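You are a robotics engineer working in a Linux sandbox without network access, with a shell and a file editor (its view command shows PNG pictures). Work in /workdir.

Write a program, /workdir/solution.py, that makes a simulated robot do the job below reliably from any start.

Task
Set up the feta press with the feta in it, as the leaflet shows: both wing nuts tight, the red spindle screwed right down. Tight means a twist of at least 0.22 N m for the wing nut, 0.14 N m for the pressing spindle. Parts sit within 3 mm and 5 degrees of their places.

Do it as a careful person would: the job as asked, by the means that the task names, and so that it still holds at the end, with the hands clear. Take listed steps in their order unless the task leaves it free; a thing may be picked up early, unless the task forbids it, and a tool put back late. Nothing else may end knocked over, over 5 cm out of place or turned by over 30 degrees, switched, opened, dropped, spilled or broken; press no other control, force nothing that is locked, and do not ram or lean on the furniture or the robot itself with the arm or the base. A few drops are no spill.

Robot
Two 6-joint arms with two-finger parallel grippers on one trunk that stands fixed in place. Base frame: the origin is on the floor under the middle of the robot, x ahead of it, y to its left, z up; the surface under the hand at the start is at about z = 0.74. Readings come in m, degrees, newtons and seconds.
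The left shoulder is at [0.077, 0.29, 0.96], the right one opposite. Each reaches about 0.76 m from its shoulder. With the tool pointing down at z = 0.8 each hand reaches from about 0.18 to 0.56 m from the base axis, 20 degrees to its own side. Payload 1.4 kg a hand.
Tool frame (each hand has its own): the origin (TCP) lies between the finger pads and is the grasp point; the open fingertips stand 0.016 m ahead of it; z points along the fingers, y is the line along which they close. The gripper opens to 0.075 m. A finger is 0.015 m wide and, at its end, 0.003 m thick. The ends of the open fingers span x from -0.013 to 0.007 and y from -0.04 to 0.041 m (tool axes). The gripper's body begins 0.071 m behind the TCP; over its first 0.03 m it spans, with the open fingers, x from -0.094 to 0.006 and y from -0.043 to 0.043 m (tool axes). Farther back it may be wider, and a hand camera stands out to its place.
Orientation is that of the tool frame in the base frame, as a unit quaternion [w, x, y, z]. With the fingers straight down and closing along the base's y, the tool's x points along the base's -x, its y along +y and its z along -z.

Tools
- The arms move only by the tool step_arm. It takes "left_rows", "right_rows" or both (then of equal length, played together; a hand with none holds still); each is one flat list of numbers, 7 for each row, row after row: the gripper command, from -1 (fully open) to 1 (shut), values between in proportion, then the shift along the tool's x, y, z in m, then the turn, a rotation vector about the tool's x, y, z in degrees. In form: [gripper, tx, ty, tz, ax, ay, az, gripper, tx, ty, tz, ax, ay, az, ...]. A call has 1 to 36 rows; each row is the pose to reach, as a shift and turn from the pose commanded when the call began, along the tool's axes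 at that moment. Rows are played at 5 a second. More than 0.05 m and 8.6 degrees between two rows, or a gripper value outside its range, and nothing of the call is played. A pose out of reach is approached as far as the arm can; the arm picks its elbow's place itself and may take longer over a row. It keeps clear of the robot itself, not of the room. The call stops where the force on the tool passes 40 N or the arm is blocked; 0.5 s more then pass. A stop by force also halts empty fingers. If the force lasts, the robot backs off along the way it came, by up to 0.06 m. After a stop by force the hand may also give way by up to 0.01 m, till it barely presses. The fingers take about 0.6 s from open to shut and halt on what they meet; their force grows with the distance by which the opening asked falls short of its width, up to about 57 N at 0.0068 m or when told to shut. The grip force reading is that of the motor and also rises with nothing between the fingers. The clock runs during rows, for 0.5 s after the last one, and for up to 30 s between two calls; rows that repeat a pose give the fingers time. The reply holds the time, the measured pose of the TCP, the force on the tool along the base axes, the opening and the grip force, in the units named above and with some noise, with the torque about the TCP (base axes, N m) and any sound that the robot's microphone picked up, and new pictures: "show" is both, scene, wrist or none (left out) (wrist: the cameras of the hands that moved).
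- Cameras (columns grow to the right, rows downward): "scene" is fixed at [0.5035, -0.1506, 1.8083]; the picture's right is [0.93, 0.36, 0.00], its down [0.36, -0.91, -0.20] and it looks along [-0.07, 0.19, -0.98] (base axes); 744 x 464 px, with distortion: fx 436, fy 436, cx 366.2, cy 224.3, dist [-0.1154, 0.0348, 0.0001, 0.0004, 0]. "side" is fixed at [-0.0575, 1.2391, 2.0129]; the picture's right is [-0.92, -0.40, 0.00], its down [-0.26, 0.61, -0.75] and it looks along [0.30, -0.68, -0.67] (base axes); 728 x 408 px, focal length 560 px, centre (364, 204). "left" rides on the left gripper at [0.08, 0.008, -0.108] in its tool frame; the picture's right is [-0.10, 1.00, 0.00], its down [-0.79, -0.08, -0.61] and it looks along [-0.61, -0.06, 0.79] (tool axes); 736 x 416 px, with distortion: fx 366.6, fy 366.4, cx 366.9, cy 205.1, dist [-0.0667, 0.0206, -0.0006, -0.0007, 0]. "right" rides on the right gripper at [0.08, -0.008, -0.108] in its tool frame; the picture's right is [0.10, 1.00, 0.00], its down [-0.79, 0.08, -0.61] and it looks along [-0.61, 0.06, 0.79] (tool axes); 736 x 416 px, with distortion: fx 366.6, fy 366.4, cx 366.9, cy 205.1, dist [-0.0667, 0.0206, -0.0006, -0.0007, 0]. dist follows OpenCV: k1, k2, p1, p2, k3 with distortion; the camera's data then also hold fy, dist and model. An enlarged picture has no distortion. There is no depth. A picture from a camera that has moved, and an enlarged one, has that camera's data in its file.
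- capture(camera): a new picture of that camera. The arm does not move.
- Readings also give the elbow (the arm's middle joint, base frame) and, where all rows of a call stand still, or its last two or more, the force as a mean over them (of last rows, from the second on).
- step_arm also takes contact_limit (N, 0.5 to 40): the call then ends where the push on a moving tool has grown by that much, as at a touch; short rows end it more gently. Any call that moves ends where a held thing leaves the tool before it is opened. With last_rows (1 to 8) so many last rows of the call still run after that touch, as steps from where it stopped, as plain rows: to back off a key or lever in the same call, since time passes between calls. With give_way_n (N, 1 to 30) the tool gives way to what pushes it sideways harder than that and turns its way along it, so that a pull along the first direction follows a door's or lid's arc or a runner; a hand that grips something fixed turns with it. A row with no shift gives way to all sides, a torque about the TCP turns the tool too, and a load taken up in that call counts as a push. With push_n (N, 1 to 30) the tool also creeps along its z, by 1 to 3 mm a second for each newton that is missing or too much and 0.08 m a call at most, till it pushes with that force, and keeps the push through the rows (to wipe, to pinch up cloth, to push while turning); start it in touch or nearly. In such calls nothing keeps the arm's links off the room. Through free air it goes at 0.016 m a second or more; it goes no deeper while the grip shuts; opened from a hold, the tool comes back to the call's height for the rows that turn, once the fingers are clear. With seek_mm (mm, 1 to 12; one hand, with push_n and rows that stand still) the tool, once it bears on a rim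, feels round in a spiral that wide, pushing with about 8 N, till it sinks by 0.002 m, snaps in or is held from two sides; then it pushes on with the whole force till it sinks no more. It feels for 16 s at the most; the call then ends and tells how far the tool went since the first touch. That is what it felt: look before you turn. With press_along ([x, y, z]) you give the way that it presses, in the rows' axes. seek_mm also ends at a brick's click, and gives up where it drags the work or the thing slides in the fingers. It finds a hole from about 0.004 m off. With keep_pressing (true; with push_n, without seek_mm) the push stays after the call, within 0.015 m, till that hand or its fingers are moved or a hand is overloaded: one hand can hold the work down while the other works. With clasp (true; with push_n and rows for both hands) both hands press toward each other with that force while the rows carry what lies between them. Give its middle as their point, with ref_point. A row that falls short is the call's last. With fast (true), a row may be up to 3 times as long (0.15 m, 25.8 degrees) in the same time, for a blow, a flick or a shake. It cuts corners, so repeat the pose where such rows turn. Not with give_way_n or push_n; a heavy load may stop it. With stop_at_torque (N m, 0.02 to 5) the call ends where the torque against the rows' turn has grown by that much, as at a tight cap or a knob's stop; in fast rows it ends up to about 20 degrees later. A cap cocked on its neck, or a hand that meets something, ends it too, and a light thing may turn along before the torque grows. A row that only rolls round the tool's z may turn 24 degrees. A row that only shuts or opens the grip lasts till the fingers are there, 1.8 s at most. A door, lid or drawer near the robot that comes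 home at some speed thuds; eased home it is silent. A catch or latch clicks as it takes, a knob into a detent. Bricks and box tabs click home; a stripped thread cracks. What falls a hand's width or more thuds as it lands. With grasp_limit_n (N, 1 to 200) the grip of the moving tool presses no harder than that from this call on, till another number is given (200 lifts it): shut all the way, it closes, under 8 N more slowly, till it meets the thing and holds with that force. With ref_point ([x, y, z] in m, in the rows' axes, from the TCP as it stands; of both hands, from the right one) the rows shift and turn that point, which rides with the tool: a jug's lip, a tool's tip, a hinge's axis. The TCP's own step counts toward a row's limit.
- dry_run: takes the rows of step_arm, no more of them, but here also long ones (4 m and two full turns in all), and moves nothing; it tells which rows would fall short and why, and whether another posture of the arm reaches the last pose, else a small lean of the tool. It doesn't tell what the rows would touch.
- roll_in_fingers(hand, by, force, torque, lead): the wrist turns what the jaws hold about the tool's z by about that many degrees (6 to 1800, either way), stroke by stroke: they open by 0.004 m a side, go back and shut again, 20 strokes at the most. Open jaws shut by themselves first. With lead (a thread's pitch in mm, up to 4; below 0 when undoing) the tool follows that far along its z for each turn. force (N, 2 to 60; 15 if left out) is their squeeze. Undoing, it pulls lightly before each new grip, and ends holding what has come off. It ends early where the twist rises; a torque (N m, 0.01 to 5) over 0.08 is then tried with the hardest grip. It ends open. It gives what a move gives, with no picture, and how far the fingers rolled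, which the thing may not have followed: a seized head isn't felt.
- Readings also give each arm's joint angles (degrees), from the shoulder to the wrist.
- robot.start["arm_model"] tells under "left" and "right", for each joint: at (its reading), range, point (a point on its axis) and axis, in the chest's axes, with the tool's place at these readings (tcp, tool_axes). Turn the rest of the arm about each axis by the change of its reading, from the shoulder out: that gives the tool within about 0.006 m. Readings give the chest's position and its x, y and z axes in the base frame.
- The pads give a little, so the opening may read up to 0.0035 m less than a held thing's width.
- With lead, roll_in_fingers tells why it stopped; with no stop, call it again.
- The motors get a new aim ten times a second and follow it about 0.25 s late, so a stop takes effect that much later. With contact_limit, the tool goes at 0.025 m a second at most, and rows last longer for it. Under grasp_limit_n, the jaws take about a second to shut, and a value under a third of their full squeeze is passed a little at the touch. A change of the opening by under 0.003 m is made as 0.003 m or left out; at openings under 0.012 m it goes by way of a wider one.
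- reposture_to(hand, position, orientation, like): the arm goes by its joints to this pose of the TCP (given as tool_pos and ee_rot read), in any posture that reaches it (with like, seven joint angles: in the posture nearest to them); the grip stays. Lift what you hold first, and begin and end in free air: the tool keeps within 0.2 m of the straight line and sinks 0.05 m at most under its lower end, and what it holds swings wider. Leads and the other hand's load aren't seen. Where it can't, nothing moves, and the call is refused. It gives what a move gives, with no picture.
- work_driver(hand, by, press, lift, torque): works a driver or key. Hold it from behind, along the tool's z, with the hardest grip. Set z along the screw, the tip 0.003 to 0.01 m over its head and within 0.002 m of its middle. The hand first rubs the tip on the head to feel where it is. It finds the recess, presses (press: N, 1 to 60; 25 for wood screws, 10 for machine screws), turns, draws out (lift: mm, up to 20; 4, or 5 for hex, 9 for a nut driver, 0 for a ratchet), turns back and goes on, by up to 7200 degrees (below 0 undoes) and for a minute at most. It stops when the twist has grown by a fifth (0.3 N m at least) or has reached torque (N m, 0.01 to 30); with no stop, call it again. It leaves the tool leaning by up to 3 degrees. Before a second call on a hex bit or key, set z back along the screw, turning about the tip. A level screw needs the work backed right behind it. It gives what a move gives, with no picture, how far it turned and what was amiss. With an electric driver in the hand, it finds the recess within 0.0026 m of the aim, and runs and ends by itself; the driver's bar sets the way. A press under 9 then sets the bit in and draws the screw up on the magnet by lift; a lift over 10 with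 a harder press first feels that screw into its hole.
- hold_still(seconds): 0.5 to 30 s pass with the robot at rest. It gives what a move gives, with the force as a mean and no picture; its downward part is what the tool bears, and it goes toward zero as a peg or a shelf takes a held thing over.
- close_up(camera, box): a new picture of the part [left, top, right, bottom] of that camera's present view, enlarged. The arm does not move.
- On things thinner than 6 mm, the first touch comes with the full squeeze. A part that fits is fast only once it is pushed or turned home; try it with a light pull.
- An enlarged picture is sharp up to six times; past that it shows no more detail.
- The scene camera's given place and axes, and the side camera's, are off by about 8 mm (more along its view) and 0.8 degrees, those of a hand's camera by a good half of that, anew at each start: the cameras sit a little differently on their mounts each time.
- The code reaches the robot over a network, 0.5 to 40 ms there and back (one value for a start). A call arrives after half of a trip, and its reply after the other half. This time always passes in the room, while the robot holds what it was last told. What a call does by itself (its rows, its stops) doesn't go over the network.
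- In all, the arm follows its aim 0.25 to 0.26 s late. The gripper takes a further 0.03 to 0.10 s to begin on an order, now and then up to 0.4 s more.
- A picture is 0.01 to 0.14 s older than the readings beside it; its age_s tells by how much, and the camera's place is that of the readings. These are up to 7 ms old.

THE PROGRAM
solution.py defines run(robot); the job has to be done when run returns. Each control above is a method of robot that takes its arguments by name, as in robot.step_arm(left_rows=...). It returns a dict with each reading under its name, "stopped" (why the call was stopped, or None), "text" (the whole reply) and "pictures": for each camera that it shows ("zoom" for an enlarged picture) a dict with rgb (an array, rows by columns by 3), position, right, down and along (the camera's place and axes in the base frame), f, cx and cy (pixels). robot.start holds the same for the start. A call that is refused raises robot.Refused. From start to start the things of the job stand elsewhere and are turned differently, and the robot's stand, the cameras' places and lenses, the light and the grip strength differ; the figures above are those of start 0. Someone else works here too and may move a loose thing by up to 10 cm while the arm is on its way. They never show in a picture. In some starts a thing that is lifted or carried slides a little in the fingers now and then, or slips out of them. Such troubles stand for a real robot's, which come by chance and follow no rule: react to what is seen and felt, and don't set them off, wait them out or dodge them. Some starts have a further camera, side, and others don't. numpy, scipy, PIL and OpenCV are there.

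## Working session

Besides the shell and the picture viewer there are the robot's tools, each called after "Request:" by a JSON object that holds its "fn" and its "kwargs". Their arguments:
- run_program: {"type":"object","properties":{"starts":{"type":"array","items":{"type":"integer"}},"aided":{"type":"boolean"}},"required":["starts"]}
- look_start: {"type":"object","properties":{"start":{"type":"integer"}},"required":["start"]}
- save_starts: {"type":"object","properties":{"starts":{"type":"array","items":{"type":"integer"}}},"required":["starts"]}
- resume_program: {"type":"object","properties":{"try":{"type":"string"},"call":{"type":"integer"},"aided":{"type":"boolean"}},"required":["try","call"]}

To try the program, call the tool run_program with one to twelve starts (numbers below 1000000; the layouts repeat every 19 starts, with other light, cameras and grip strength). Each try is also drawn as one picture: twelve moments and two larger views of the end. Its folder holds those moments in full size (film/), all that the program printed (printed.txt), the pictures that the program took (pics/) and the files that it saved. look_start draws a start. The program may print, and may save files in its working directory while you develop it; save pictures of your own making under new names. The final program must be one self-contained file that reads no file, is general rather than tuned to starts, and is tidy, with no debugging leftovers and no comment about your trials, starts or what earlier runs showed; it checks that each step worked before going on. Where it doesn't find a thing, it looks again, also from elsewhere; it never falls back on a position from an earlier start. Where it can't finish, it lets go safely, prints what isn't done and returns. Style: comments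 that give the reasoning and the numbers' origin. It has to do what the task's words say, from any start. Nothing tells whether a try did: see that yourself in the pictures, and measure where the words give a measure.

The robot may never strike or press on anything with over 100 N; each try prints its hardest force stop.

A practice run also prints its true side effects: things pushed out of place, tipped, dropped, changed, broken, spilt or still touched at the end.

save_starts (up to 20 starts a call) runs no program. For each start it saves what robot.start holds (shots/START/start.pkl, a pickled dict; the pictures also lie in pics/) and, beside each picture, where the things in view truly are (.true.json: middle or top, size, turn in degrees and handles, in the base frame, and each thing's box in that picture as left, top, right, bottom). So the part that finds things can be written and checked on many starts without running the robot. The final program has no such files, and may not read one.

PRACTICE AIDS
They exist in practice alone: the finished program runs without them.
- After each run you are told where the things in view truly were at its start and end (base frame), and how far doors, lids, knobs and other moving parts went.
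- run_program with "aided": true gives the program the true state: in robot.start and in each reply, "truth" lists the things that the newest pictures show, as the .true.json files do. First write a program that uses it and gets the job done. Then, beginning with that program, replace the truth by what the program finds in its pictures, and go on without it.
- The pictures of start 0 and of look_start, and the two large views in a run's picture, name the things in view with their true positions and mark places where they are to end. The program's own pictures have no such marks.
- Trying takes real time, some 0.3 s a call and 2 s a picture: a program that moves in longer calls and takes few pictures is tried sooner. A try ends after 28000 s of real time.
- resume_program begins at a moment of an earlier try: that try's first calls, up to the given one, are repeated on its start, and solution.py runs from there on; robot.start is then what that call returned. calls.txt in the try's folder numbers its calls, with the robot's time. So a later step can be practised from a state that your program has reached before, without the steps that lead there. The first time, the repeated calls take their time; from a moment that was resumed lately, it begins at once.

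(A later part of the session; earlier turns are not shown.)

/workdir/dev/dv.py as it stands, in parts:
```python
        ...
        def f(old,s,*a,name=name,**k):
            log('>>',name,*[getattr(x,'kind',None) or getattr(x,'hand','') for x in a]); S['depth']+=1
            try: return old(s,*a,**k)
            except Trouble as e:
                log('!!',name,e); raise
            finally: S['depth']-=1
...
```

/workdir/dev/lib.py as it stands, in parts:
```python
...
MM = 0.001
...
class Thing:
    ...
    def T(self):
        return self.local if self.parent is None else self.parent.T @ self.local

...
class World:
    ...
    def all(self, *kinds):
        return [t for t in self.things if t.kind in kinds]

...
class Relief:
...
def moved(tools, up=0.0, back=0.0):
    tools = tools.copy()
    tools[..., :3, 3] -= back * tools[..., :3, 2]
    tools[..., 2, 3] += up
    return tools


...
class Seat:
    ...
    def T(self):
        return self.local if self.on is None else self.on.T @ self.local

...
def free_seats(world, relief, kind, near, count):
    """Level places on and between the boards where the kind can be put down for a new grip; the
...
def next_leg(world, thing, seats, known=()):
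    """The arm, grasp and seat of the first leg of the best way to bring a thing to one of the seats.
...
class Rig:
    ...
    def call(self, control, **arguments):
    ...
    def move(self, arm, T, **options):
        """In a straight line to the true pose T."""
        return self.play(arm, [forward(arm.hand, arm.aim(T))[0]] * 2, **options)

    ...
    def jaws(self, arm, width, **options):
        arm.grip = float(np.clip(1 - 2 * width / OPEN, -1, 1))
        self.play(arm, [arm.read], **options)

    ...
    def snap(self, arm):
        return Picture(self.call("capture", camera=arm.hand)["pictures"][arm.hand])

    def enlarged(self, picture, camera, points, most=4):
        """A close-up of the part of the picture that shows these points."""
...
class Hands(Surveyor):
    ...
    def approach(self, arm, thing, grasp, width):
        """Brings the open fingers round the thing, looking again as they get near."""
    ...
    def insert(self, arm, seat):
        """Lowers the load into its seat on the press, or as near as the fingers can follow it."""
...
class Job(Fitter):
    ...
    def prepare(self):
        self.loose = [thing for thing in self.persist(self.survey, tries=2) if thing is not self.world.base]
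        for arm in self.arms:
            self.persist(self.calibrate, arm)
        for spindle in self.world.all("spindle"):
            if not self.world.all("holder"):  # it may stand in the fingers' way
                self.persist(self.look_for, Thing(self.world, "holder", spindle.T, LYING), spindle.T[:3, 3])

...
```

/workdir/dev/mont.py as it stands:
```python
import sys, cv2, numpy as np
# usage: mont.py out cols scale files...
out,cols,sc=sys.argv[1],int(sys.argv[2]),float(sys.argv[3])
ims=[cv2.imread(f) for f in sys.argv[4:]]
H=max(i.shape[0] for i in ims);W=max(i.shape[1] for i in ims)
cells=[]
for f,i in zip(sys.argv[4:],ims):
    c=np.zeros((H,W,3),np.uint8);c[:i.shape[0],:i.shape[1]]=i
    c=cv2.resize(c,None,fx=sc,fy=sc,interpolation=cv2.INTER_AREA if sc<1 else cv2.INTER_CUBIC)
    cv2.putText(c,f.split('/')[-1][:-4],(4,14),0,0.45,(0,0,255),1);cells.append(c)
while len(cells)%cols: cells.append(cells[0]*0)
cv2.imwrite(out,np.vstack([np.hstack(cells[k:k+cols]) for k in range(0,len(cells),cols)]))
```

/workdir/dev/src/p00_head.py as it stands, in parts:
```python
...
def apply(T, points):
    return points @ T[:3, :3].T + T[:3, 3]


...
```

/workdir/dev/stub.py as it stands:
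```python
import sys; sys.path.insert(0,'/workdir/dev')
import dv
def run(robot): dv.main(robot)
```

```bash
cd /workdir; F="route rows\|steer miss\|see base\|see drain\|see tray\|see mould\|see green\|see plate\|see spindle\|see tube\|see bar\|see nut"; dev/lg 035_start71 590 770 260 | grep -v "$F" | grep "contact\|seek\|aim\|text\|TROUBLE\|leg\|###" | sed 's/STOP stopped in row . (left hand): /STOP /; s/; the comman.*//' | cut -c1-230 | head -70
```

```text
 591 961.9 aim [-0.8 -2.3 26.1 -0.5 0.5 -0.6] stray 2.5 infingers [-0.6 -0.2 -0.2 0.2 -0.9 -0.3]
 593 964.1 step r 2 {'contact_limit': 3} p [466.4 -5.4 768.5] q [29 52 83 29 32 -67] w40.0 g29 F [-0.2, 0.1, 1.3] M [0.01, 0.02, -0.01] STOP stopped in row 2 (right hand): touch
 597 966.0 leg nut left grasp [2.8 0. 18.6] z [-0.26, 0.0, -0.97] y [-0.0, -1.0, -0.0] direct cpu 0.3
 610 992.7 step l 2 {'contact_limit': 5} p [468.7 -10.5 762.8] q [-38 64 55 53 14 -62] w30.7 g0 F [-0.1, -1.6, -0.1] M [0.02, 0.02, 0.01] 
 615 995.9 leg nut left grasp [2.3 0. 18.9] z [-0.26, 0.0, -0.96] y [0.01, -1.0, -0.0] direct cpu 0.3
 618 999.9 aim [-58.1 -0.8 27.8 -0.2 0.1 -0.6] stray 58.3 infingers [0.8 0. -0. 0.1 0.2 0.6]
 621 1001.8 aim [1. -0. 27.5 -0.2 -0.3 0.] stray 1.0 infingers [0.8 0. -0.1 0.2 0.3 0.7]
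 627 1005.9 aim [-0.9 -0.2 5.6 0.3 0. 0.3] stray 1.0 infingers [0.9 0.1 -0.2 0.1 0.2 0.7]
 633 1010.0 aim [0.4 -1.1 9. -0.1 0. -0.1] stray 1.1 infingers [0.9 0.1 -0.2 0.1 0.2 0.8]
 634 1011.8 step l 2 {'contact_limit': 4} p [476.5 155.4 891.8] q [-20 37 74 63 15 -71] w16.0 g29 F [-1.2, 0.5, -1.3] M [0.06, 0.01, 0.03] STOP touch
 635 1012.8 step l 2 {'contact_limit': 4} p [476.6 155.3 891.6] q [-20 37 74 63 15 -71] w16.0 g30 F [-2.3, 1.3, -1.4] M [0.02, -0.04, 0.0] STOP touch
 636 1029.9 step l 2 {'push_n': 4, 'seek_mm': 4, 'press_along': [0.27984727788827696, 0.008095871105736063, 0.9600103946987035]} p [476.8 156.2 889.6] q [-19 37 75 62 14 -70] w16.0 g30 F [-0.37, -0.37, 4.37] M [0.01, 0.2, 0.04] 
 636 1029.9 text: the left tool went since the first touch: [0.0001, 0.0003, -0.0019]
 638 1029.9 aim [0.3 -0. -1.2 -0.5 -0. 1.6] stray 0.8 infingers [0.2 -0.1 -1.4 -0.7 -0.6 -1.5]
 645 1034.9 aim [1.7 0.6 9.2 0. -0.5 0.] stray 1.8 infingers [0.1 0. -1.6 -0.7 -0.6 -2.]
 648 1036.2 aim [-0.3 -0.5 7.4 0.2 -0.4 0.] stray 0.7 infingers [0.1 0. -1.7 -0.7 -0.9 -2.2]
 649 1037.9 step l 2 {'contact_limit': 4} p [476.4 155.8 890.] q [-20 37 75 61 14 -68] w16.0 g30 F [-1.4, 1.4, -0.7] M [0.02, 0.0, 0.03] STOP touch
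 650 1038.8 step l 2 {'contact_limit': 4} p [476.5 155.8 889.9] q [-20 37 75 62 15 -68] w16.0 g30 F [-1.8, 1.5, -0.1] M [0.04, -0.02, -0.02] STOP touch
 651 1056.0 step l 2 {'push_n': 4, 'seek_mm': 4, 'press_along': [0.2725126543024629, 0.008891022947802252, 0.9621111177800455]} p [476. 156.1 887.7] q [-20 36 77 59 15 -68] w16.0 g30 F [0.05, 0.26, 4.32] M [0.21, 0.23, -0.1] 
 651 1056.0 text: the left tool went since the first touch: [-0.0003, -0.0001, -0.0021]
 653 1056.0 aim [0.4 0.2 -1.1 -0. -1. 0.9] stray 0.6 infingers [-0.9 -0.1 -3.2 -1.2 -0.5 -2.5]
 660 1061.1 aim [4. -1.4 9.9 -0.6 -0.2 0.1] stray 4.2 infingers [-0.9 0. -3.4 -1.3 -0.2 -2.7]
 666 1065.2 aim [3.1 -1. 9. -0.2 -0.1 -0.] stray 3.3 infingers [-0.7 0. -3.6 -1.2 -0. -2.8]
 672 1069.4 aim [2.9 -0.2 8.4 -0.1 -0.2 0.3] stray 2.9 infingers [-0.6 0. -3.7 -1.2 0. -2.9]
 673 1071.0 step l 2 {'contact_limit': 4} p [478.6 156.4 890.7] q [-20 37 75 61 15 -67] w16.0 g30 F [-1.0, 0.5, -0.3] M [0.02, 0.0, 0.01] STOP touch
 674 1072.0 step l 2 {'contact_limit': 4} p [477. 156.5 888.3] q [-20 37 75 61 15 -67] w16.0 g29 F [-0.5, -0.6, -0.5] M [0.0, 0.02, 0.05] STOP touch
 675 1073.0 step l 2 {'contact_limit': 4} p [477.4 156.6 888.7] q [-20 37 75 61 15 -67] w16.0 g30 F [-1.6, 0.5, -0.9] M [0.01, 0.0, -0.01] STOP touch
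 676 1090.1 step l 2 {'push_n': 4, 'seek_mm': 4, 'press_along': [0.2759234695204541, 0.004607594227602735, 0.961168564323256]} p [477.7 156.1 887.5] q [-19 38 74 62 14 -67] w16.0 g30 F [-1.31, 0.03, 4.44] M [-0.07, -0.09, 0.02] 
 676 1090.1 text: the left tool went since the first touch: [0.0003, 0.0001, -0.0001]
 678 1090.1 aim [0.4 -0. -0.5 0.3 -0.1 -5.3] stray 2.3 infingers [-0.2 -0.1 -4. 0.7 -1.6 2.3]
 685 1095.1 aim [0.5 0.7 8.5 -0. 0.3 0.1] stray 0.9 infingers [0.2 0. -4.5 0.6 -1.5 2.4]
 691 1099.2 aim [-0.7 1.4 6.4 0.1 0.1 -0.4] stray 1.7 infingers [0.1 0. -4.5 0.4 -1.5 2.4]
 692 1100.9 step l 2 {'contact_limit': 4} p [477.2 157.4 887.4] q [-19 38 74 63 14 -72] w16.0 g30 F [-2.5, 0.7, -1.5] M [0.0, -0.07, -0.02] STOP touch
 693 1101.8 step l 2 {'contact_limit': 4} p [477.4 157.1 887.8] q [-19 38 74 63 14 -72] w16.0 g29 F [-1.7, 1.0, -0.3] M [-0.03, 0.0, -0.06] STOP touch
 694 1119.2 step l 2 {'push_n': 4, 'seek_mm': 4, 'press_along': [0.25537188678434386, 0.012529321871442525, 0.9667617160053689]} p [477.4 158.5 887.2] q [-19 37 75 61 13 -70] w16.0 g30 F [-0.09, -0.32, 4.4] M [0.03, 0.13, 0.03] 
 694 1119.2 text: the left tool went since the first touch: [0.0, 0.0004, 0.0002]
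 696 1119.2 aim [-0.2 0. -0.3 -1. -0.3 -0.6] stray 0.7 infingers [0.2 0. -4.5 0.2 -1.4 1.8]
 703 1124.2 aim [-0.5 -0.1 8.9 -0.1 -0.2 0.5] stray 0.8 infingers [0.2 0. -4.5 0.2 -1.4 1.6]
 706 1125.5 aim [-1.7 0.1 7.1 0.4 0. 0.3] stray 1.8 infingers [0.3 0.1 -4.5 0.1 -1.3 1.6]
 707 1127.0 step l 2 {'contact_limit': 4} p [474.9 158. 890.4] q [-19 37 74 63 14 -71] w16.0 g30 F [-0.9, 1.1, -0.3] M [0.03, -0.01, -0.04] STOP touch
 708 1128.0 step l 2 {'contact_limit': 4} p [474.8 158.3 890.1] q [-19 37 74 63 14 -71] w16.0 g30 F [-2.1, -0.2, 0.9] M [0.0, -0.03, -0.03] STOP touch
 709 1145.2 step l 2 {'push_n': 4, 'seek_mm': 4, 'press_along': [0.26235724344296774, 0.0013572304503346594, 0.9649698620881958]} p [477.2 159.1 886.8] q [-19 36 77 60 13 -70] w16.1 g30 F [-0.68, 0.33, 4.27] M [0.28, 0.2, -0.03] 
 709 1145.2 text: the left tool went since the first touch: [0.0024, -0.0001, -0.0028]
 711 1145.2 aim [-0.1 -0.5 -0.3 -0.7 -0.6 -1.5] stray 0.8 infingers [-0. 0. -4.9 -0.2 -1.4 3.]
 718 1150.2 aim [-0.1 -3.4 5.9 0.4 -0.3 -0.5] stray 3.6 infingers [-0.1 0.1 -4.8 -0.1 -2. 3.1]
 724 1154.3 aim [-1. -1.9 5.9 0. 0.2 0.] stray 2.2 infingers [-0.1 0.1 -4.8 -0.1 -2. 3.1]
 725 1156.0 step l 2 {'contact_limit': 4} p [477.3 159. 887.] q [-19 37 75 62 13 -73] w16.0 g30 F [-2.4, 1.1, -1.1] M [0.06, -0.03, 0.02] STOP touch
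 726 1157.0 step l 2 {'contact_limit': 4} p [477.3 159.3 887.1] q [-19 37 75 62 13 -73] w16.0 g30 F [-1.1, 0.9, 1.4] M [0.06, 0.04, 0.05] STOP touch
 727 1174.2 step l 2 {'push_n': 4, 'seek_mm': 4, 'press_along': [0.24820349309951328, 0.02121903432190804, 0.9684754919953555]} p [478. 160.8 886.3] q [-18 38 75 62 12 -71] w16.0 g30 F [-0.21, -0.68, 4.38] M [0.05, 0.03, 0.02] 
 727 1174.2 text: the left tool went since the first touch: [-0.0001, 0.0001, -0.0002]
 729 1174.2 aim [-0.5 -0.7 -0.3 -0.6 0.4 -2.5] stray 1.2 infingers [-0.8 0.2 -5.1 -0.1 -2.8 4.9]
 730 1175.5 TROUBLE the nut doesn't find its thread
 730 1175.5 leg nut left grasp [1.6 0. 13.6] z [-0.21, 0.0, -0.98] y [0.08, -1.0, -0.02] direct cpu 0.3
 733 1177.9 aim [4.4 0.8 27.1 0.8 -0.8 -1.2] stray 4.6 infingers [-0.9 0.3 -5.1 0.1 -3. 5.4]
 739 1182.0 aim [1.2 -1. 8.3 0.3 -0.3 -0.1] stray 1.6 infingers [-1. 0.2 -5. 0.2 -3.4 5.5]
 743 1184.3 aim [0.5 0. 7.4 0. -0.3 -0.] stray 0.5 infingers [-1.1 0.2 -5. 0.3 -3.5 5.6]
 744 1186.0 step l 2 {'contact_limit': 4} p [478. 162.8 887.1] q [-18 38 75 63 12 -75] w16.0 g30 F [-2.1, 0.2, -1.2] M [0.08, 0.01, 0.04] STOP touch
 745 1186.9 step l 2 {'contact_limit': 4} p [477.9 162.5 887.] q [-18 38 75 63 12 -75] w16.0 g30 F [-1.9, 0.9, -1.4] M [0.07, 0.08, 0.02] STOP touch
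 746 1204.0 step l 2 {'push_n': 4, 'seek_mm': 4, 'press_along': [0.22035192045622576, 0.024741534686504668, 0.9751066032042905]} p [477.6 162.6 886.2] q [-17 37 77 61 12 -74] w16.0 g30 F [-0.26, -0.39, 4.47] M [0.14, 0.12, 0.07] 
 746 1204.0 text: the left tool went since the first touch: [-0.0003, -0.0002, -0.0002]
 748 1204.0 aim [-0.3 -0.6 -0.2 -0.3 -0.3 -3.2] stray 1.5 infingers [-1.4 0.2 -5.1 0.2 -3.4 7.9]
 755 1209.2 aim [-0.7 -0.9 1.3 0.1 1.6 -2.9] stray 1.8 infingers [-1.3 0.4 -4.8 1.6 -3.7 10.6]
 761 1213.3 aim [0.4 -3.1 5.4 0.4 -1.1 -5.9] stray 4.9 infingers [-1.4 0.2 -4. 3.3 -4.4 15.4]
 767 1217.5 aim [1. -3.1 5.1 0.1 -1.4 -2.1] stray 3.8 infingers [-1.4 0.1 -3.7 3.9 -4.6 16.6]
```

```bash
cd /workdir; F="route rows\|see base\|see drain\|see tray\|see mould\|see green\|see plate\|see tube\|see bar\|see nut"; dev/lg 035_start74 842 852 260 | grep -v "$F" | cut -c1-230; dev/lg 035_start66 76 90 200 | grep -v "$F" | cut -c1-200; grep -h "see tray" runs/035_start66/log.txt | head -12 | cut -c1-150
```

```text
 842 1281.9 step r 1 p [440.8 31.2 918.8] q [47 54 40 78 -31 84] w60.4 g0 F [-1.28, -2.53, -0.38] M [0.02, 0.0, -0.01] 
 842 1281.9 ### stroke roll -60..84 lean 32 z 118.6 False
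 843 1282.8 step r 2 p [429.2 51.1 952.1] q [49 54 31 83 -31 87] w60.4 g0 F [-1.0, -2.2, -1.7] M [0.07, -0.07, 0.03] 
 843 1282.8 >> screw_down spindle 
 844 1285.1 step r 32 p [497.8 -104.1 968.1] q [29 49 38 84 -28 73] w60.4 g0 F [2.4, 1.1, -0.1] M [0.07, -0.12, 0.0] 
 844 1285.1 text: right hand out of reach, approached as far as the arm can: row 8 (row 8: joint 4 at its end (1 is at the shoulder); short by 0.01 m and 1.0 degrees)
 845 1290.3 step l 26 p [435.4 52.8 999.6] q [-33 44 39 82 1 3] w59.8 g0 F [-2.9, 1.5, -1.1] M [0.01, 0.0, 0.01] 
 845 1290.3 text: left hand out of reach, approached as far as the arm can: row 23 (row 23: the arm would meet the other arm; short by 0.015 m and 2.0 degrees)
 846 1290.3 see spindle left f366 True [0.74 0.98 n216] [0.74 0.99 n216] d [0.1 0.2 0.1 -0. 0.2 1.3]
 847 1290.3 see spindle left f981 True [0.55 0.97 n216] d [-0.1 -0. 0. -0.1 0.1 -0.]
 848 1291.7 step l 1 {'grasp_limit_n': 200} p [434.6 51.8 999.9] q [-33 43 40 82 1 3] w59.8 g0 F [-1.4, 0.97, -0.79] M [0.03, -0.01, 0.02] 
 849 1292.4 step l 3 p [434.6 51.8 999.9] q [-33 43 40 82 1 3] w59.8 g0 F [-1.4, 1.1, -0.3] M [0.01, 0.01, 0.0] 
 849 1292.4 text: left hand out of reach, approached as far as the arm can: row 1 (row 1: the arm would meet the other arm; short by 0.027 m and 1.0 degrees)
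 850 1293.2 step l 3 p [434.6 51.8 999.9] q [-33 43 40 82 1 3] w59.8 g0 F [-1.4, 1.0, -0.4] M [0.04, -0.01, -0.04] 
 850 1293.2 text: left hand out of reach, approached as far as the arm can: row 1 (row 1: the arm would meet the other arm; short by 0.028 m and 1.0 degrees)
 850 1293.2 !! screw_down the arm was stopped on its way
 850 1293.2 TROUBLE the arm was stopped on its way
 850 1293.2 >> recover 
 850 1293.2 >> take_stock
 851 1298.9 step l 26 p [90. 560.9 999.2] q [80 5 95 80 0 1] w59.8 g0 F [-0.12, 0.26, -0.08] M [0.0, -0.01, 0.01] 
 852 1304.7 step r 26 p [88.2 -541.7 1036.1] q [-82 7 85 87 -3 -1] w60.4 g0 F [-0.09, -1.35, 0.49] M [0.0, -0.03, -0.03] 
 76 150.6 step l 1 p [585.6 34.5 764.5] q [-32 55 87 -12 23 -18] w12.6 g0 F [0.26, -0.15, -0.06] M [0.0, 0.0, -0.02] 
 77 151.5 step l 2 p [553.7 37.3 786.9] q [-34 47 96 -12 25 -18] w12.6 g0 F [1.2, -0.3, -0.5] M [0.01, 0.02, 0.02] 
 78 151.5 leg tray left grasp [5. 46. 20.7] z [-0.5, 0.0, -0.87] y [-0.0, -1.0, -0.0] direct cpu 0.1
 78 151.5 >> take left tray 
 79 157.5 step l 25 p [555.6 130.7 833.] q [-14 57 54 60 -29 77] w12.6 g0 F [-0.1, 0.6, -0.4] M [0.0, 0.01, 0.0] 
 80 157.5 !! take the tray lies otherwise than planned
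 80 157.5 !! stack the tray lies otherwise than planned
 80 157.5 TROUBLE the tray lies otherwise than planned
 80 157.5 >> recover 
 80 157.5 >> stack tray 
 80 157.5 leg tray left grasp [0. 46. 22.] z [0.0, 0.0, -1.0] y [0.0, 1.0, 0.0] via [597.4 179.5 740.] cpu 4.2
 80 157.5 >> take left tray 
 81 169.6 step l 35 p [555.4 105.7 838.] q [-17 65 36 76 0 -102] w12.6 g0 F [0.4, -0.4, 1.4] M [0.02, 0.02, 0.0] 
 83 170.7 step l 1 {'grasp_limit_n': 200} p [553.5 106.5 836.1] q [-17 65 36 77 0 -102] w16.6 g0 F [1.71, -0.57, 0.15] M [0.02, 0.03, 0.0] 
 84 171.9 step l 3 p [552.2 107.5 786.7] q [-16 66 47 65 0 -102] w16.6 g0 F [1.8, -1.0, -0.6] M [0.03, 0.0, -0.04] 
 84 171.9 steer miss [-0.6 0.2 -0.4 0.1 0. -0.2]
 85 171.9 !! take the tray isn't where it was
 85 171.9 !! stack the tray isn't where it was
 85 171.9 TROUBLE the tray isn't where it was
 85 171.9 >> recover 
 85 171.9 >> find_again tray
 85 171.9 >> take_stock tray
 86 179.5 step l 34 p [108.9 542.7 1000.] q [81 5 95 80 0 1] w16.6 g0 F [0.12, 0.97, 0.44] M [0.0, 0.0, 0.01] 
  15    9.0    see tray scene f1649 True [0.75 1.00 n607] [0.75 1.00 n612] d [ 0.  -0.7  0.3  0.  -0.   0.4] sd [0.2 0.4 0.9 0.1 0.1 0.2]
  60  125.8     see tray left f366 True [0.73 0.96 n324] [0.73 0.96 n324] d [-3.8 -0.7 -2.   0.5  0.2 -0.1] sd [0.4 0.4 0.3 0.2 0.2 0.3]
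  64  128.9     see tray left f366 True [0.69 1.00 n435] [0.74 0.99 n485] d [-0.7  1.1 -0.2 -0.   0.2 -0.2] sd [0.5 0.4 0.2 0.2 0.2 0.3]
  71  136.4     see tray left f366 True [0.73 0.98 n241] [0.74 0.99 n284] d [ 2.5  1.6 -1.5 -3.6  3.8 -1.8] sd [0.8 0.4 0.2 0.2 0.3 0.5]
  73  147.5     see tray left f366 True [0.77 0.79 n238] [0.78 0.80 n281] d [ 1.1  0.5 -0.5 -0.2 -0.1 -0.3] sd [0.7 0.4 0.2 0.2 0.2 0.5]
  78  151.5     see tray left f366 True [0.67 0.91 n543] [0.67 0.92 n545] d [ 3.8 -0.9  0.  -0.4  0.2  2.9] sd [0.6 0.2 0.2 0.2 0.2 0.4]
  80  157.5     see tray left f366 True [0.70 0.68 n283] [0.73 0.68 n287] d [-2.8  1.8 -0.5  0.3  0.3 -1.2] sd [0.2 0.6 0.3 0.2 0.2 0.2]
  82  169.6     see tray left f366 True [0.84 0.94 n340] [0.84 0.94 n342] d [-0.3 -0.9 -0.1 -0.2  0.1  0.4] sd [0.2 0.4 0.4 0.3 0.2 0.2]
  85  171.9     see tray left f366 False [0.23 1.00 n381] [0.40 1.00 n352] d [ 0.  0. -0.  0. -0.  0.] sd [0.6 0.9 0.6 0.3 0.3 0.3]
  99  179.5     see tray scene f1652 True [0.74 1.00 n615] [0.77 1.00 n604] d [ 0.4  0.3 -0.   0.   0.  -0. ] sd [0.2 0.3 0.6 0.1 0.1 0.2]
 101  194.2     see tray left f366 True [0.73 0.98 n483] [0.74 0.98 n490] d [ 1.   1.  -0.8  0.3 -0.   0.6] sd [0.3 0.2 0.3 0.2 0.2 0.2]
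 102  194.2     see tray left f638 True [0.72 0.97 n528] d [ 0.3 -0.2 -0.2 -0.  -0.1  0. ] sd [0.2 0.2 0.2 0.2 0.1 0.2]
```

```bash
cd /workdir; cat > solution.py <<'EOF'
import sys; sys.path.insert(0,'/workdir/dev')
import dv
from dv import *
def run(robot):
    R=Job(robot); R.prepare(); w=R.world; f=w.all('feta')[0]
    places=free_seats(w,Relief(w,[f]),'feta',[f.T[:3,3]],40)
    arm,grasp,width,seat=next_leg(w,f,places)
    R.approach(arm,f,grasp,width)
    for lim in (5,5,5,6,6,6,7,7,7,5,10,10,5,5,15,5,5,25,5,5,60,5,5):
        R.jaws(arm,0,grasp_limit_n=lim); a=(arm.width/MM,arm.squeeze)
        R.call('hold_still',seconds=2); print(lim,'w %.1f g %.1f'%a,'later w %.1f g %.1f'%(arm.width/MM,arm.squeeze))
        R.jaws(arm,0.068,grasp_limit_n=200)
    R.move(arm,moved(arm.T,back=0.05)); p=R.snap(arm); R.enlarged(p,arm.camera,apply(f.T,f.shape.points))
EOF
```

```text
(no output)
```

Request:
{"fn": "run_program", "kwargs": {"starts": [60,73], "aided": true}}

```text
start 60: the program ran to its end; ended at 192 s after 107 calls; force stops 0; side effects: none; picture: runs/036_start60/film.png
truly, at the start (base frame, m): press base middle [0.449, 0.161, 0.807], turned 47.0 degrees; drip tray middle [0.581, 0.439, 0.761], turned -87.0 degrees; drain plate middle [0.459, 0.434, 0.766], turned -87.0 degrees; cheese mould middle [0.338, 0.4, 0.779], turned 49.0 degrees; feta block middle [0.45, -0.046, 0.772], turned -165.0 degrees; pressing plate middle [0.298, -0.089, 0.767], turned -105.0 degrees; cross bar middle [0.565, -0.126, 0.769], turned -84.0 degrees; spacer tube middle [0.413, 0.562, 0.795], turned -87.0 degrees; spacer tube middle [0.513, 0.566, 0.795], turned -87.0 degrees; wing nut middle [0.42, -0.195, 0.76], turned -154.0 degrees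; wing nut middle [0.328, -0.179, 0.76], turned 18.0 degrees; pressing spindle middle [0.492, -0.204, 0.783], turned -84.0 degrees; green prep board middle [0.445, -0.139, 0.757], turned -84.0 degrees; white prep board middle [0.467, 0.469, 0.753], turned -87.0 degrees; feta press leaflet middle [0.752, 0.103, 0.873], turned -88.0 degrees
truly, at the end (base frame, m): press base middle [0.449, 0.161, 0.807], turned 47.0 degrees; drip tray middle [0.581, 0.439, 0.761], turned -87.0 degrees; drain plate middle [0.459, 0.434, 0.766], turned -87.0 degrees; cheese mould middle [0.338, 0.4, 0.779], turned 49.0 degrees; feta block middle [0.452, -0.045, 0.772], turned -165.0 degrees; pressing plate middle [0.298, -0.089, 0.767], turned -105.0 degrees; cross bar middle [0.565, -0.126, 0.769], turned -84.0 degrees; spacer tube middle [0.413, 0.562, 0.795], turned -87.0 degrees; spacer tube middle [0.513, 0.566, 0.795], turned -87.0 degrees; wing nut middle [0.422, -0.194, 0.76], turned -154.0 degrees; wing nut middle [0.33, -0.179, 0.76], turned 18.0 degrees; pressing spindle middle [0.492, -0.204, 0.783], turned -84.0 degrees; green prep board middle [0.445, -0.139, 0.757], turned -84.0 degrees; feta press leaflet middle [0.752, 0.103, 0.873], turned -88.0 degrees; red lead middle [0.606, -0.36, 0.743]; red plug middle [0.715, -0.323, 0.747], turned -90.0 degrees
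5 w 54.2 g 5.8 later w 54.2 g 5.8
5 w 53.9 g 8.6 later w 53.9 g 9.1
5 w 53.9 g 6.7 later w 53.9 g 7.3
6 w 53.6 g 9.7 later w 53.6 g 9.5
6 w 53.6 g 10.2 later w 53.6 g 9.1
6 w 53.6 g 9.8 later w 53.6 g 9.5
7 w 54.2 g 6.2 later w 54.2 g 6.4
7 w 53.9 g 9.4 later w 53.9 g 9.0
7 w 53.6 g 9.4 later w 53.6 g 9.5
5 w 53.9 g 7.1 later w 53.9 g 7.1
10 w 53.6 g 9.3 later w 53.6 g 9.0
10 w 53.6 g 9.3 later w 53.6 g 9.8
5 w 53.9 g 6.4 later w 53.9 g 6.7
5 w 53.6 g 9.2 later w 53.6 g 9.0
15 w 53.4 g 12.0 later w 53.4 g 12.4
5 w 53.9 g 7.8 later w 53.9 g 7.8
5 w 53.9 g 8.3 later w 53.9 g 8.6
25 w 52.8 g 21.7 later w 52.8 g 21.4
5 w 53.6 g 8.8 later w 53.9 g 8.5
5 w 53.6 g 6.1 later w 53.9 g 7.0
60 w 51.6 g 55.1 later w 51.6 g 55.0
5 w 53.9 g 7.6 later w 53.9 g 7.0
5 w 53.6 g 7.9 later w 53.9 g 8.2

start 73: the program ran to its end; ended at 192 s after 110 calls; force stops 0; side effects: none; picture: runs/036_start73/film.png
truly, at the start (base frame, m): press base middle [0.54, 0.135, 0.807], turned 180.0 degrees; drip tray middle [0.654, 0.421, 0.761], turned -4.0 degrees; drain plate middle [0.478, 0.367, 0.766], turned -89.0 degrees; cheese mould middle [0.348, 0.47, 0.779], turned 170.0 degrees; feta block middle [0.559, -0.09, 0.772], turned -101.0 degrees; pressing plate middle [0.428, -0.033, 0.767], turned 149.0 degrees; cross bar middle [0.633, -0.155, 0.769], turned -101.0 degrees; spacer tube middle [0.435, 0.496, 0.795], turned -89.0 degrees; spacer tube middle [0.535, 0.498, 0.795], turned -89.0 degrees; wing nut middle [0.448, -0.2, 0.76], turned 35.0 degrees; wing nut middle [0.394, -0.18, 0.763], turned -101.0 degrees; pressing spindle middle [0.511, -0.232, 0.773], turned -110.0 degrees; white prep board middle [0.487, 0.402, 0.753], turned -89.0 degrees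; red lead middle [0.656, -0.41, 0.743]; green prep board middle [0.515, -0.132, 0.757], turned -101.0 degrees
truly, at the end (base frame, m): press base middle [0.54, 0.135, 0.807], turned 180.0 degrees; drip tray middle [0.654, 0.421, 0.761], turned -4.0 degrees; drain plate middle [0.478, 0.367, 0.766], turned -89.0 degrees; cheese mould middle [0.348, 0.47, 0.779], turned 170.0 degrees; feta block middle [0.559, -0.092, 0.772], turned -101.0 degrees; pressing plate middle [0.428, -0.033, 0.767], turned 149.0 degrees; cross bar middle [0.633, -0.155, 0.769], turned -101.0 degrees; spacer tube middle [0.435, 0.496, 0.795], turned -89.0 degrees; spacer tube middle [0.535, 0.498, 0.795], turned -89.0 degrees; wing nut middle [0.45, -0.199, 0.76], turned 35.0 degrees; wing nut middle [0.394, -0.18, 0.763], turned -101.0 degrees; pressing spindle middle [0.511, -0.232, 0.773], turned -110.0 degrees; green prep board middle [0.515, -0.132, 0.757], turned -101.0 degrees; red lead middle [0.656, -0.41, 0.743]; red plug middle [0.765, -0.373, 0.747], turned -90.0 degrees; feta press leaflet middle [0.817, 0.107, 0.873], turned -90.0 degrees
5 w 54.0 g 6.3 later w 54.0 g 6.4
5 w 54.4 g 4.6 later w 54.4 g 5.0
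5 w 53.6 g 9.5 later w 53.6 g 9.3
6 w 54.0 g 7.5 later w 54.0 g 7.6
6 w 53.6 g 9.4 later w 53.6 g 9.5
6 w 54.0 g 6.1 later w 54.0 g 6.4
7 w 53.6 g 9.1 later w 53.6 g 9.7
7 w 53.6 g 9.7 later w 53.6 g 10.3
7 w 53.6 g 10.6 later w 53.6 g 10.7
5 w 54.0 g 7.3 later w 54.0 g 7.4
10 w 53.6 g 13.2 later w 53.6 g 12.7
10 w 53.6 g 12.5 later w 53.6 g 12.2
5 w 54.0 g 7.9 later w 54.0 g 7.9
5 w 53.6 g 9.7 later w 53.6 g 9.5
15 w 53.3 g 13.1 later w 53.3 g 13.7
5 w 54.0 g 8.8 later w 54.0 g 9.2
5 w 53.6 g 9.7 later w 54.0 g 7.0
25 w 52.9 g 22.4 later w 52.9 g 22.9
5 w 54.0 g 7.5 later w 54.0 g 7.7
5 w 53.6 g 9.7 later w 53.6 g 9.3
60 w 51.4 g 58.5 later w 51.4 g 58.6
5 w 54.0 g 7.9 later w 54.0 g 7.3
5 w 54.0 g 5.9 later w 54.0 g 6.0
```

```bash
cd /workdir; ls runs/036_start60/pics | tail -4; python3 dev/mont.py /tmp/m.jpg 2 0.9 $(ls runs/036_start60/pics/*zoom.png | tail -1) $(ls runs/036_start73/pics/*zoom.png | tail -1); cp dev/stub.py solution.py; for r in 57 58 60 63 67 71 74; do echo $r $(grep -h "torque" runs/035_start$r/log.txt | grep "STOP" | sed 's/.*M \[\([^]]*\)\].*/\1/' | awk -F, '{printf "%s ", $3}'); echo "    " $(grep -h "###" runs/035_start$r/log.txt | awk '{printf "%s%s ", $10, ($11=="True"?"*":"")}'); done
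```

```text
129_right.json
129_right.png
130_zoom.json
130_zoom.png
57 -0.05 -0.24 -0.04 -0.25 -0.19 -0.24
     131.0 130.8 130.3 129.5 128.8 128.5 128.0 127.7 127.0 126.6 125.9 125.0* 125.0* 130.5 129.6 129.8 129.0 128.8 128.5 128.4 128.0 127.2 126.3 125.8 125.4 125.0* 124.7* 120.2 116.6 113.9 111.8 110.1 108.3 106.1 104.4 103.8* 103.3*
58 0.02 -0.18 0.01 -0.15 -0.23 -0.26
     130.0 130.6 130.2 130.1 128.6 128.3 127.9 127.4 127.6 126.8 126.0 124.5 125.1* 125.1* 130.2 130.9 130.3 129.8 128.6 128.2 128.8 127.7 126.9 126.7 126.0 125.4 125.1* 124.6* 120.1 117.6 115.7 113.5 112.1 109.7 108.0 105.6 105.2* 105.1*
60 -0.03 -0.14 -0.11 -0.19 -0.19 -0.19
     130.3 130.2 129.1 128.1 128.4 128.4 127.1 126.7 126.5 125.0 124.6 124.7 124.3* 124.3* 130.8 130.1 129.1 129.5 129.0 128.3 127.8 127.6 126.3 125.8 124.6 124.4* 124.3* 118.9 115.0 113.4 111.4 109.9 107.4 105.9 103.5 103.1* 103.5*
63 -0.09 -0.19 -0.05 -0.09 -0.03 -0.23
     130.3 130.7 130.2 129.2 128.2 128.5 128.1 127.5 126.3 126.5 125.5 124.7 124.9* 124.5* 131.4 130.6 130.4 130.2 129.6 129.3 127.8 127.6 127.3 126.6 125.8 125.2* 124.9* 121.3 117.0 115.1 112.6 111.1 108.9 106.9 104.8 104.0* 103.7*
67 -0.08 -0.12 -0.04 -0.17 -0.19 -0.26
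     131.4 130.5 130.4 129.5 129.2 129.0 128.0 127.4 126.9 126.2 126.0 124.9 124.9* 124.8* 130.3 130.2 129.4 129.0 128.2 128.3 127.4 127.2 127.1 126.0 125.5 124.7 124.8* 123.4* 120.6 117.5 115.7 113.3 111.7 109.3 107.8 105.0 103.7* 103.7*
71 -0.09 -0.09 -0.01 -0.11 -0.2 -0.21
     131.0 130.5 130.5 129.6 128.7 128.8 128.4 127.5 126.9 126.6 126.3 125.4 125.1* 124.7* 134.2 133.9 134.3 133.1 132.1 131.8 130.6 130.4 130.1 129.5 129.4 127.7 127.6* 126.2* 118.8 116.0 114.2 110.5 108.0 106.9 104.8 103.3 103.1* 103.9*
74 -0.11 -0.09 -0.06 -0.17 -0.12 -0.22
     130.2 131.2 129.7 129.6 129.5 128.3 128.6 127.7 127.1 126.2 125.7 125.3 124.7* 124.6* 130.6 129.7 129.4 128.8 128.3 127.8 127.4 126.7 126.5 125.2 125.3 124.4* 124.0* 118.6 117.9 117.9 117.1 116.5 115.6 114.8 114.5 113.5 112.8 111.6 110.4 109.0 107.6 106.2 104.8 104.1* 104.0*
```

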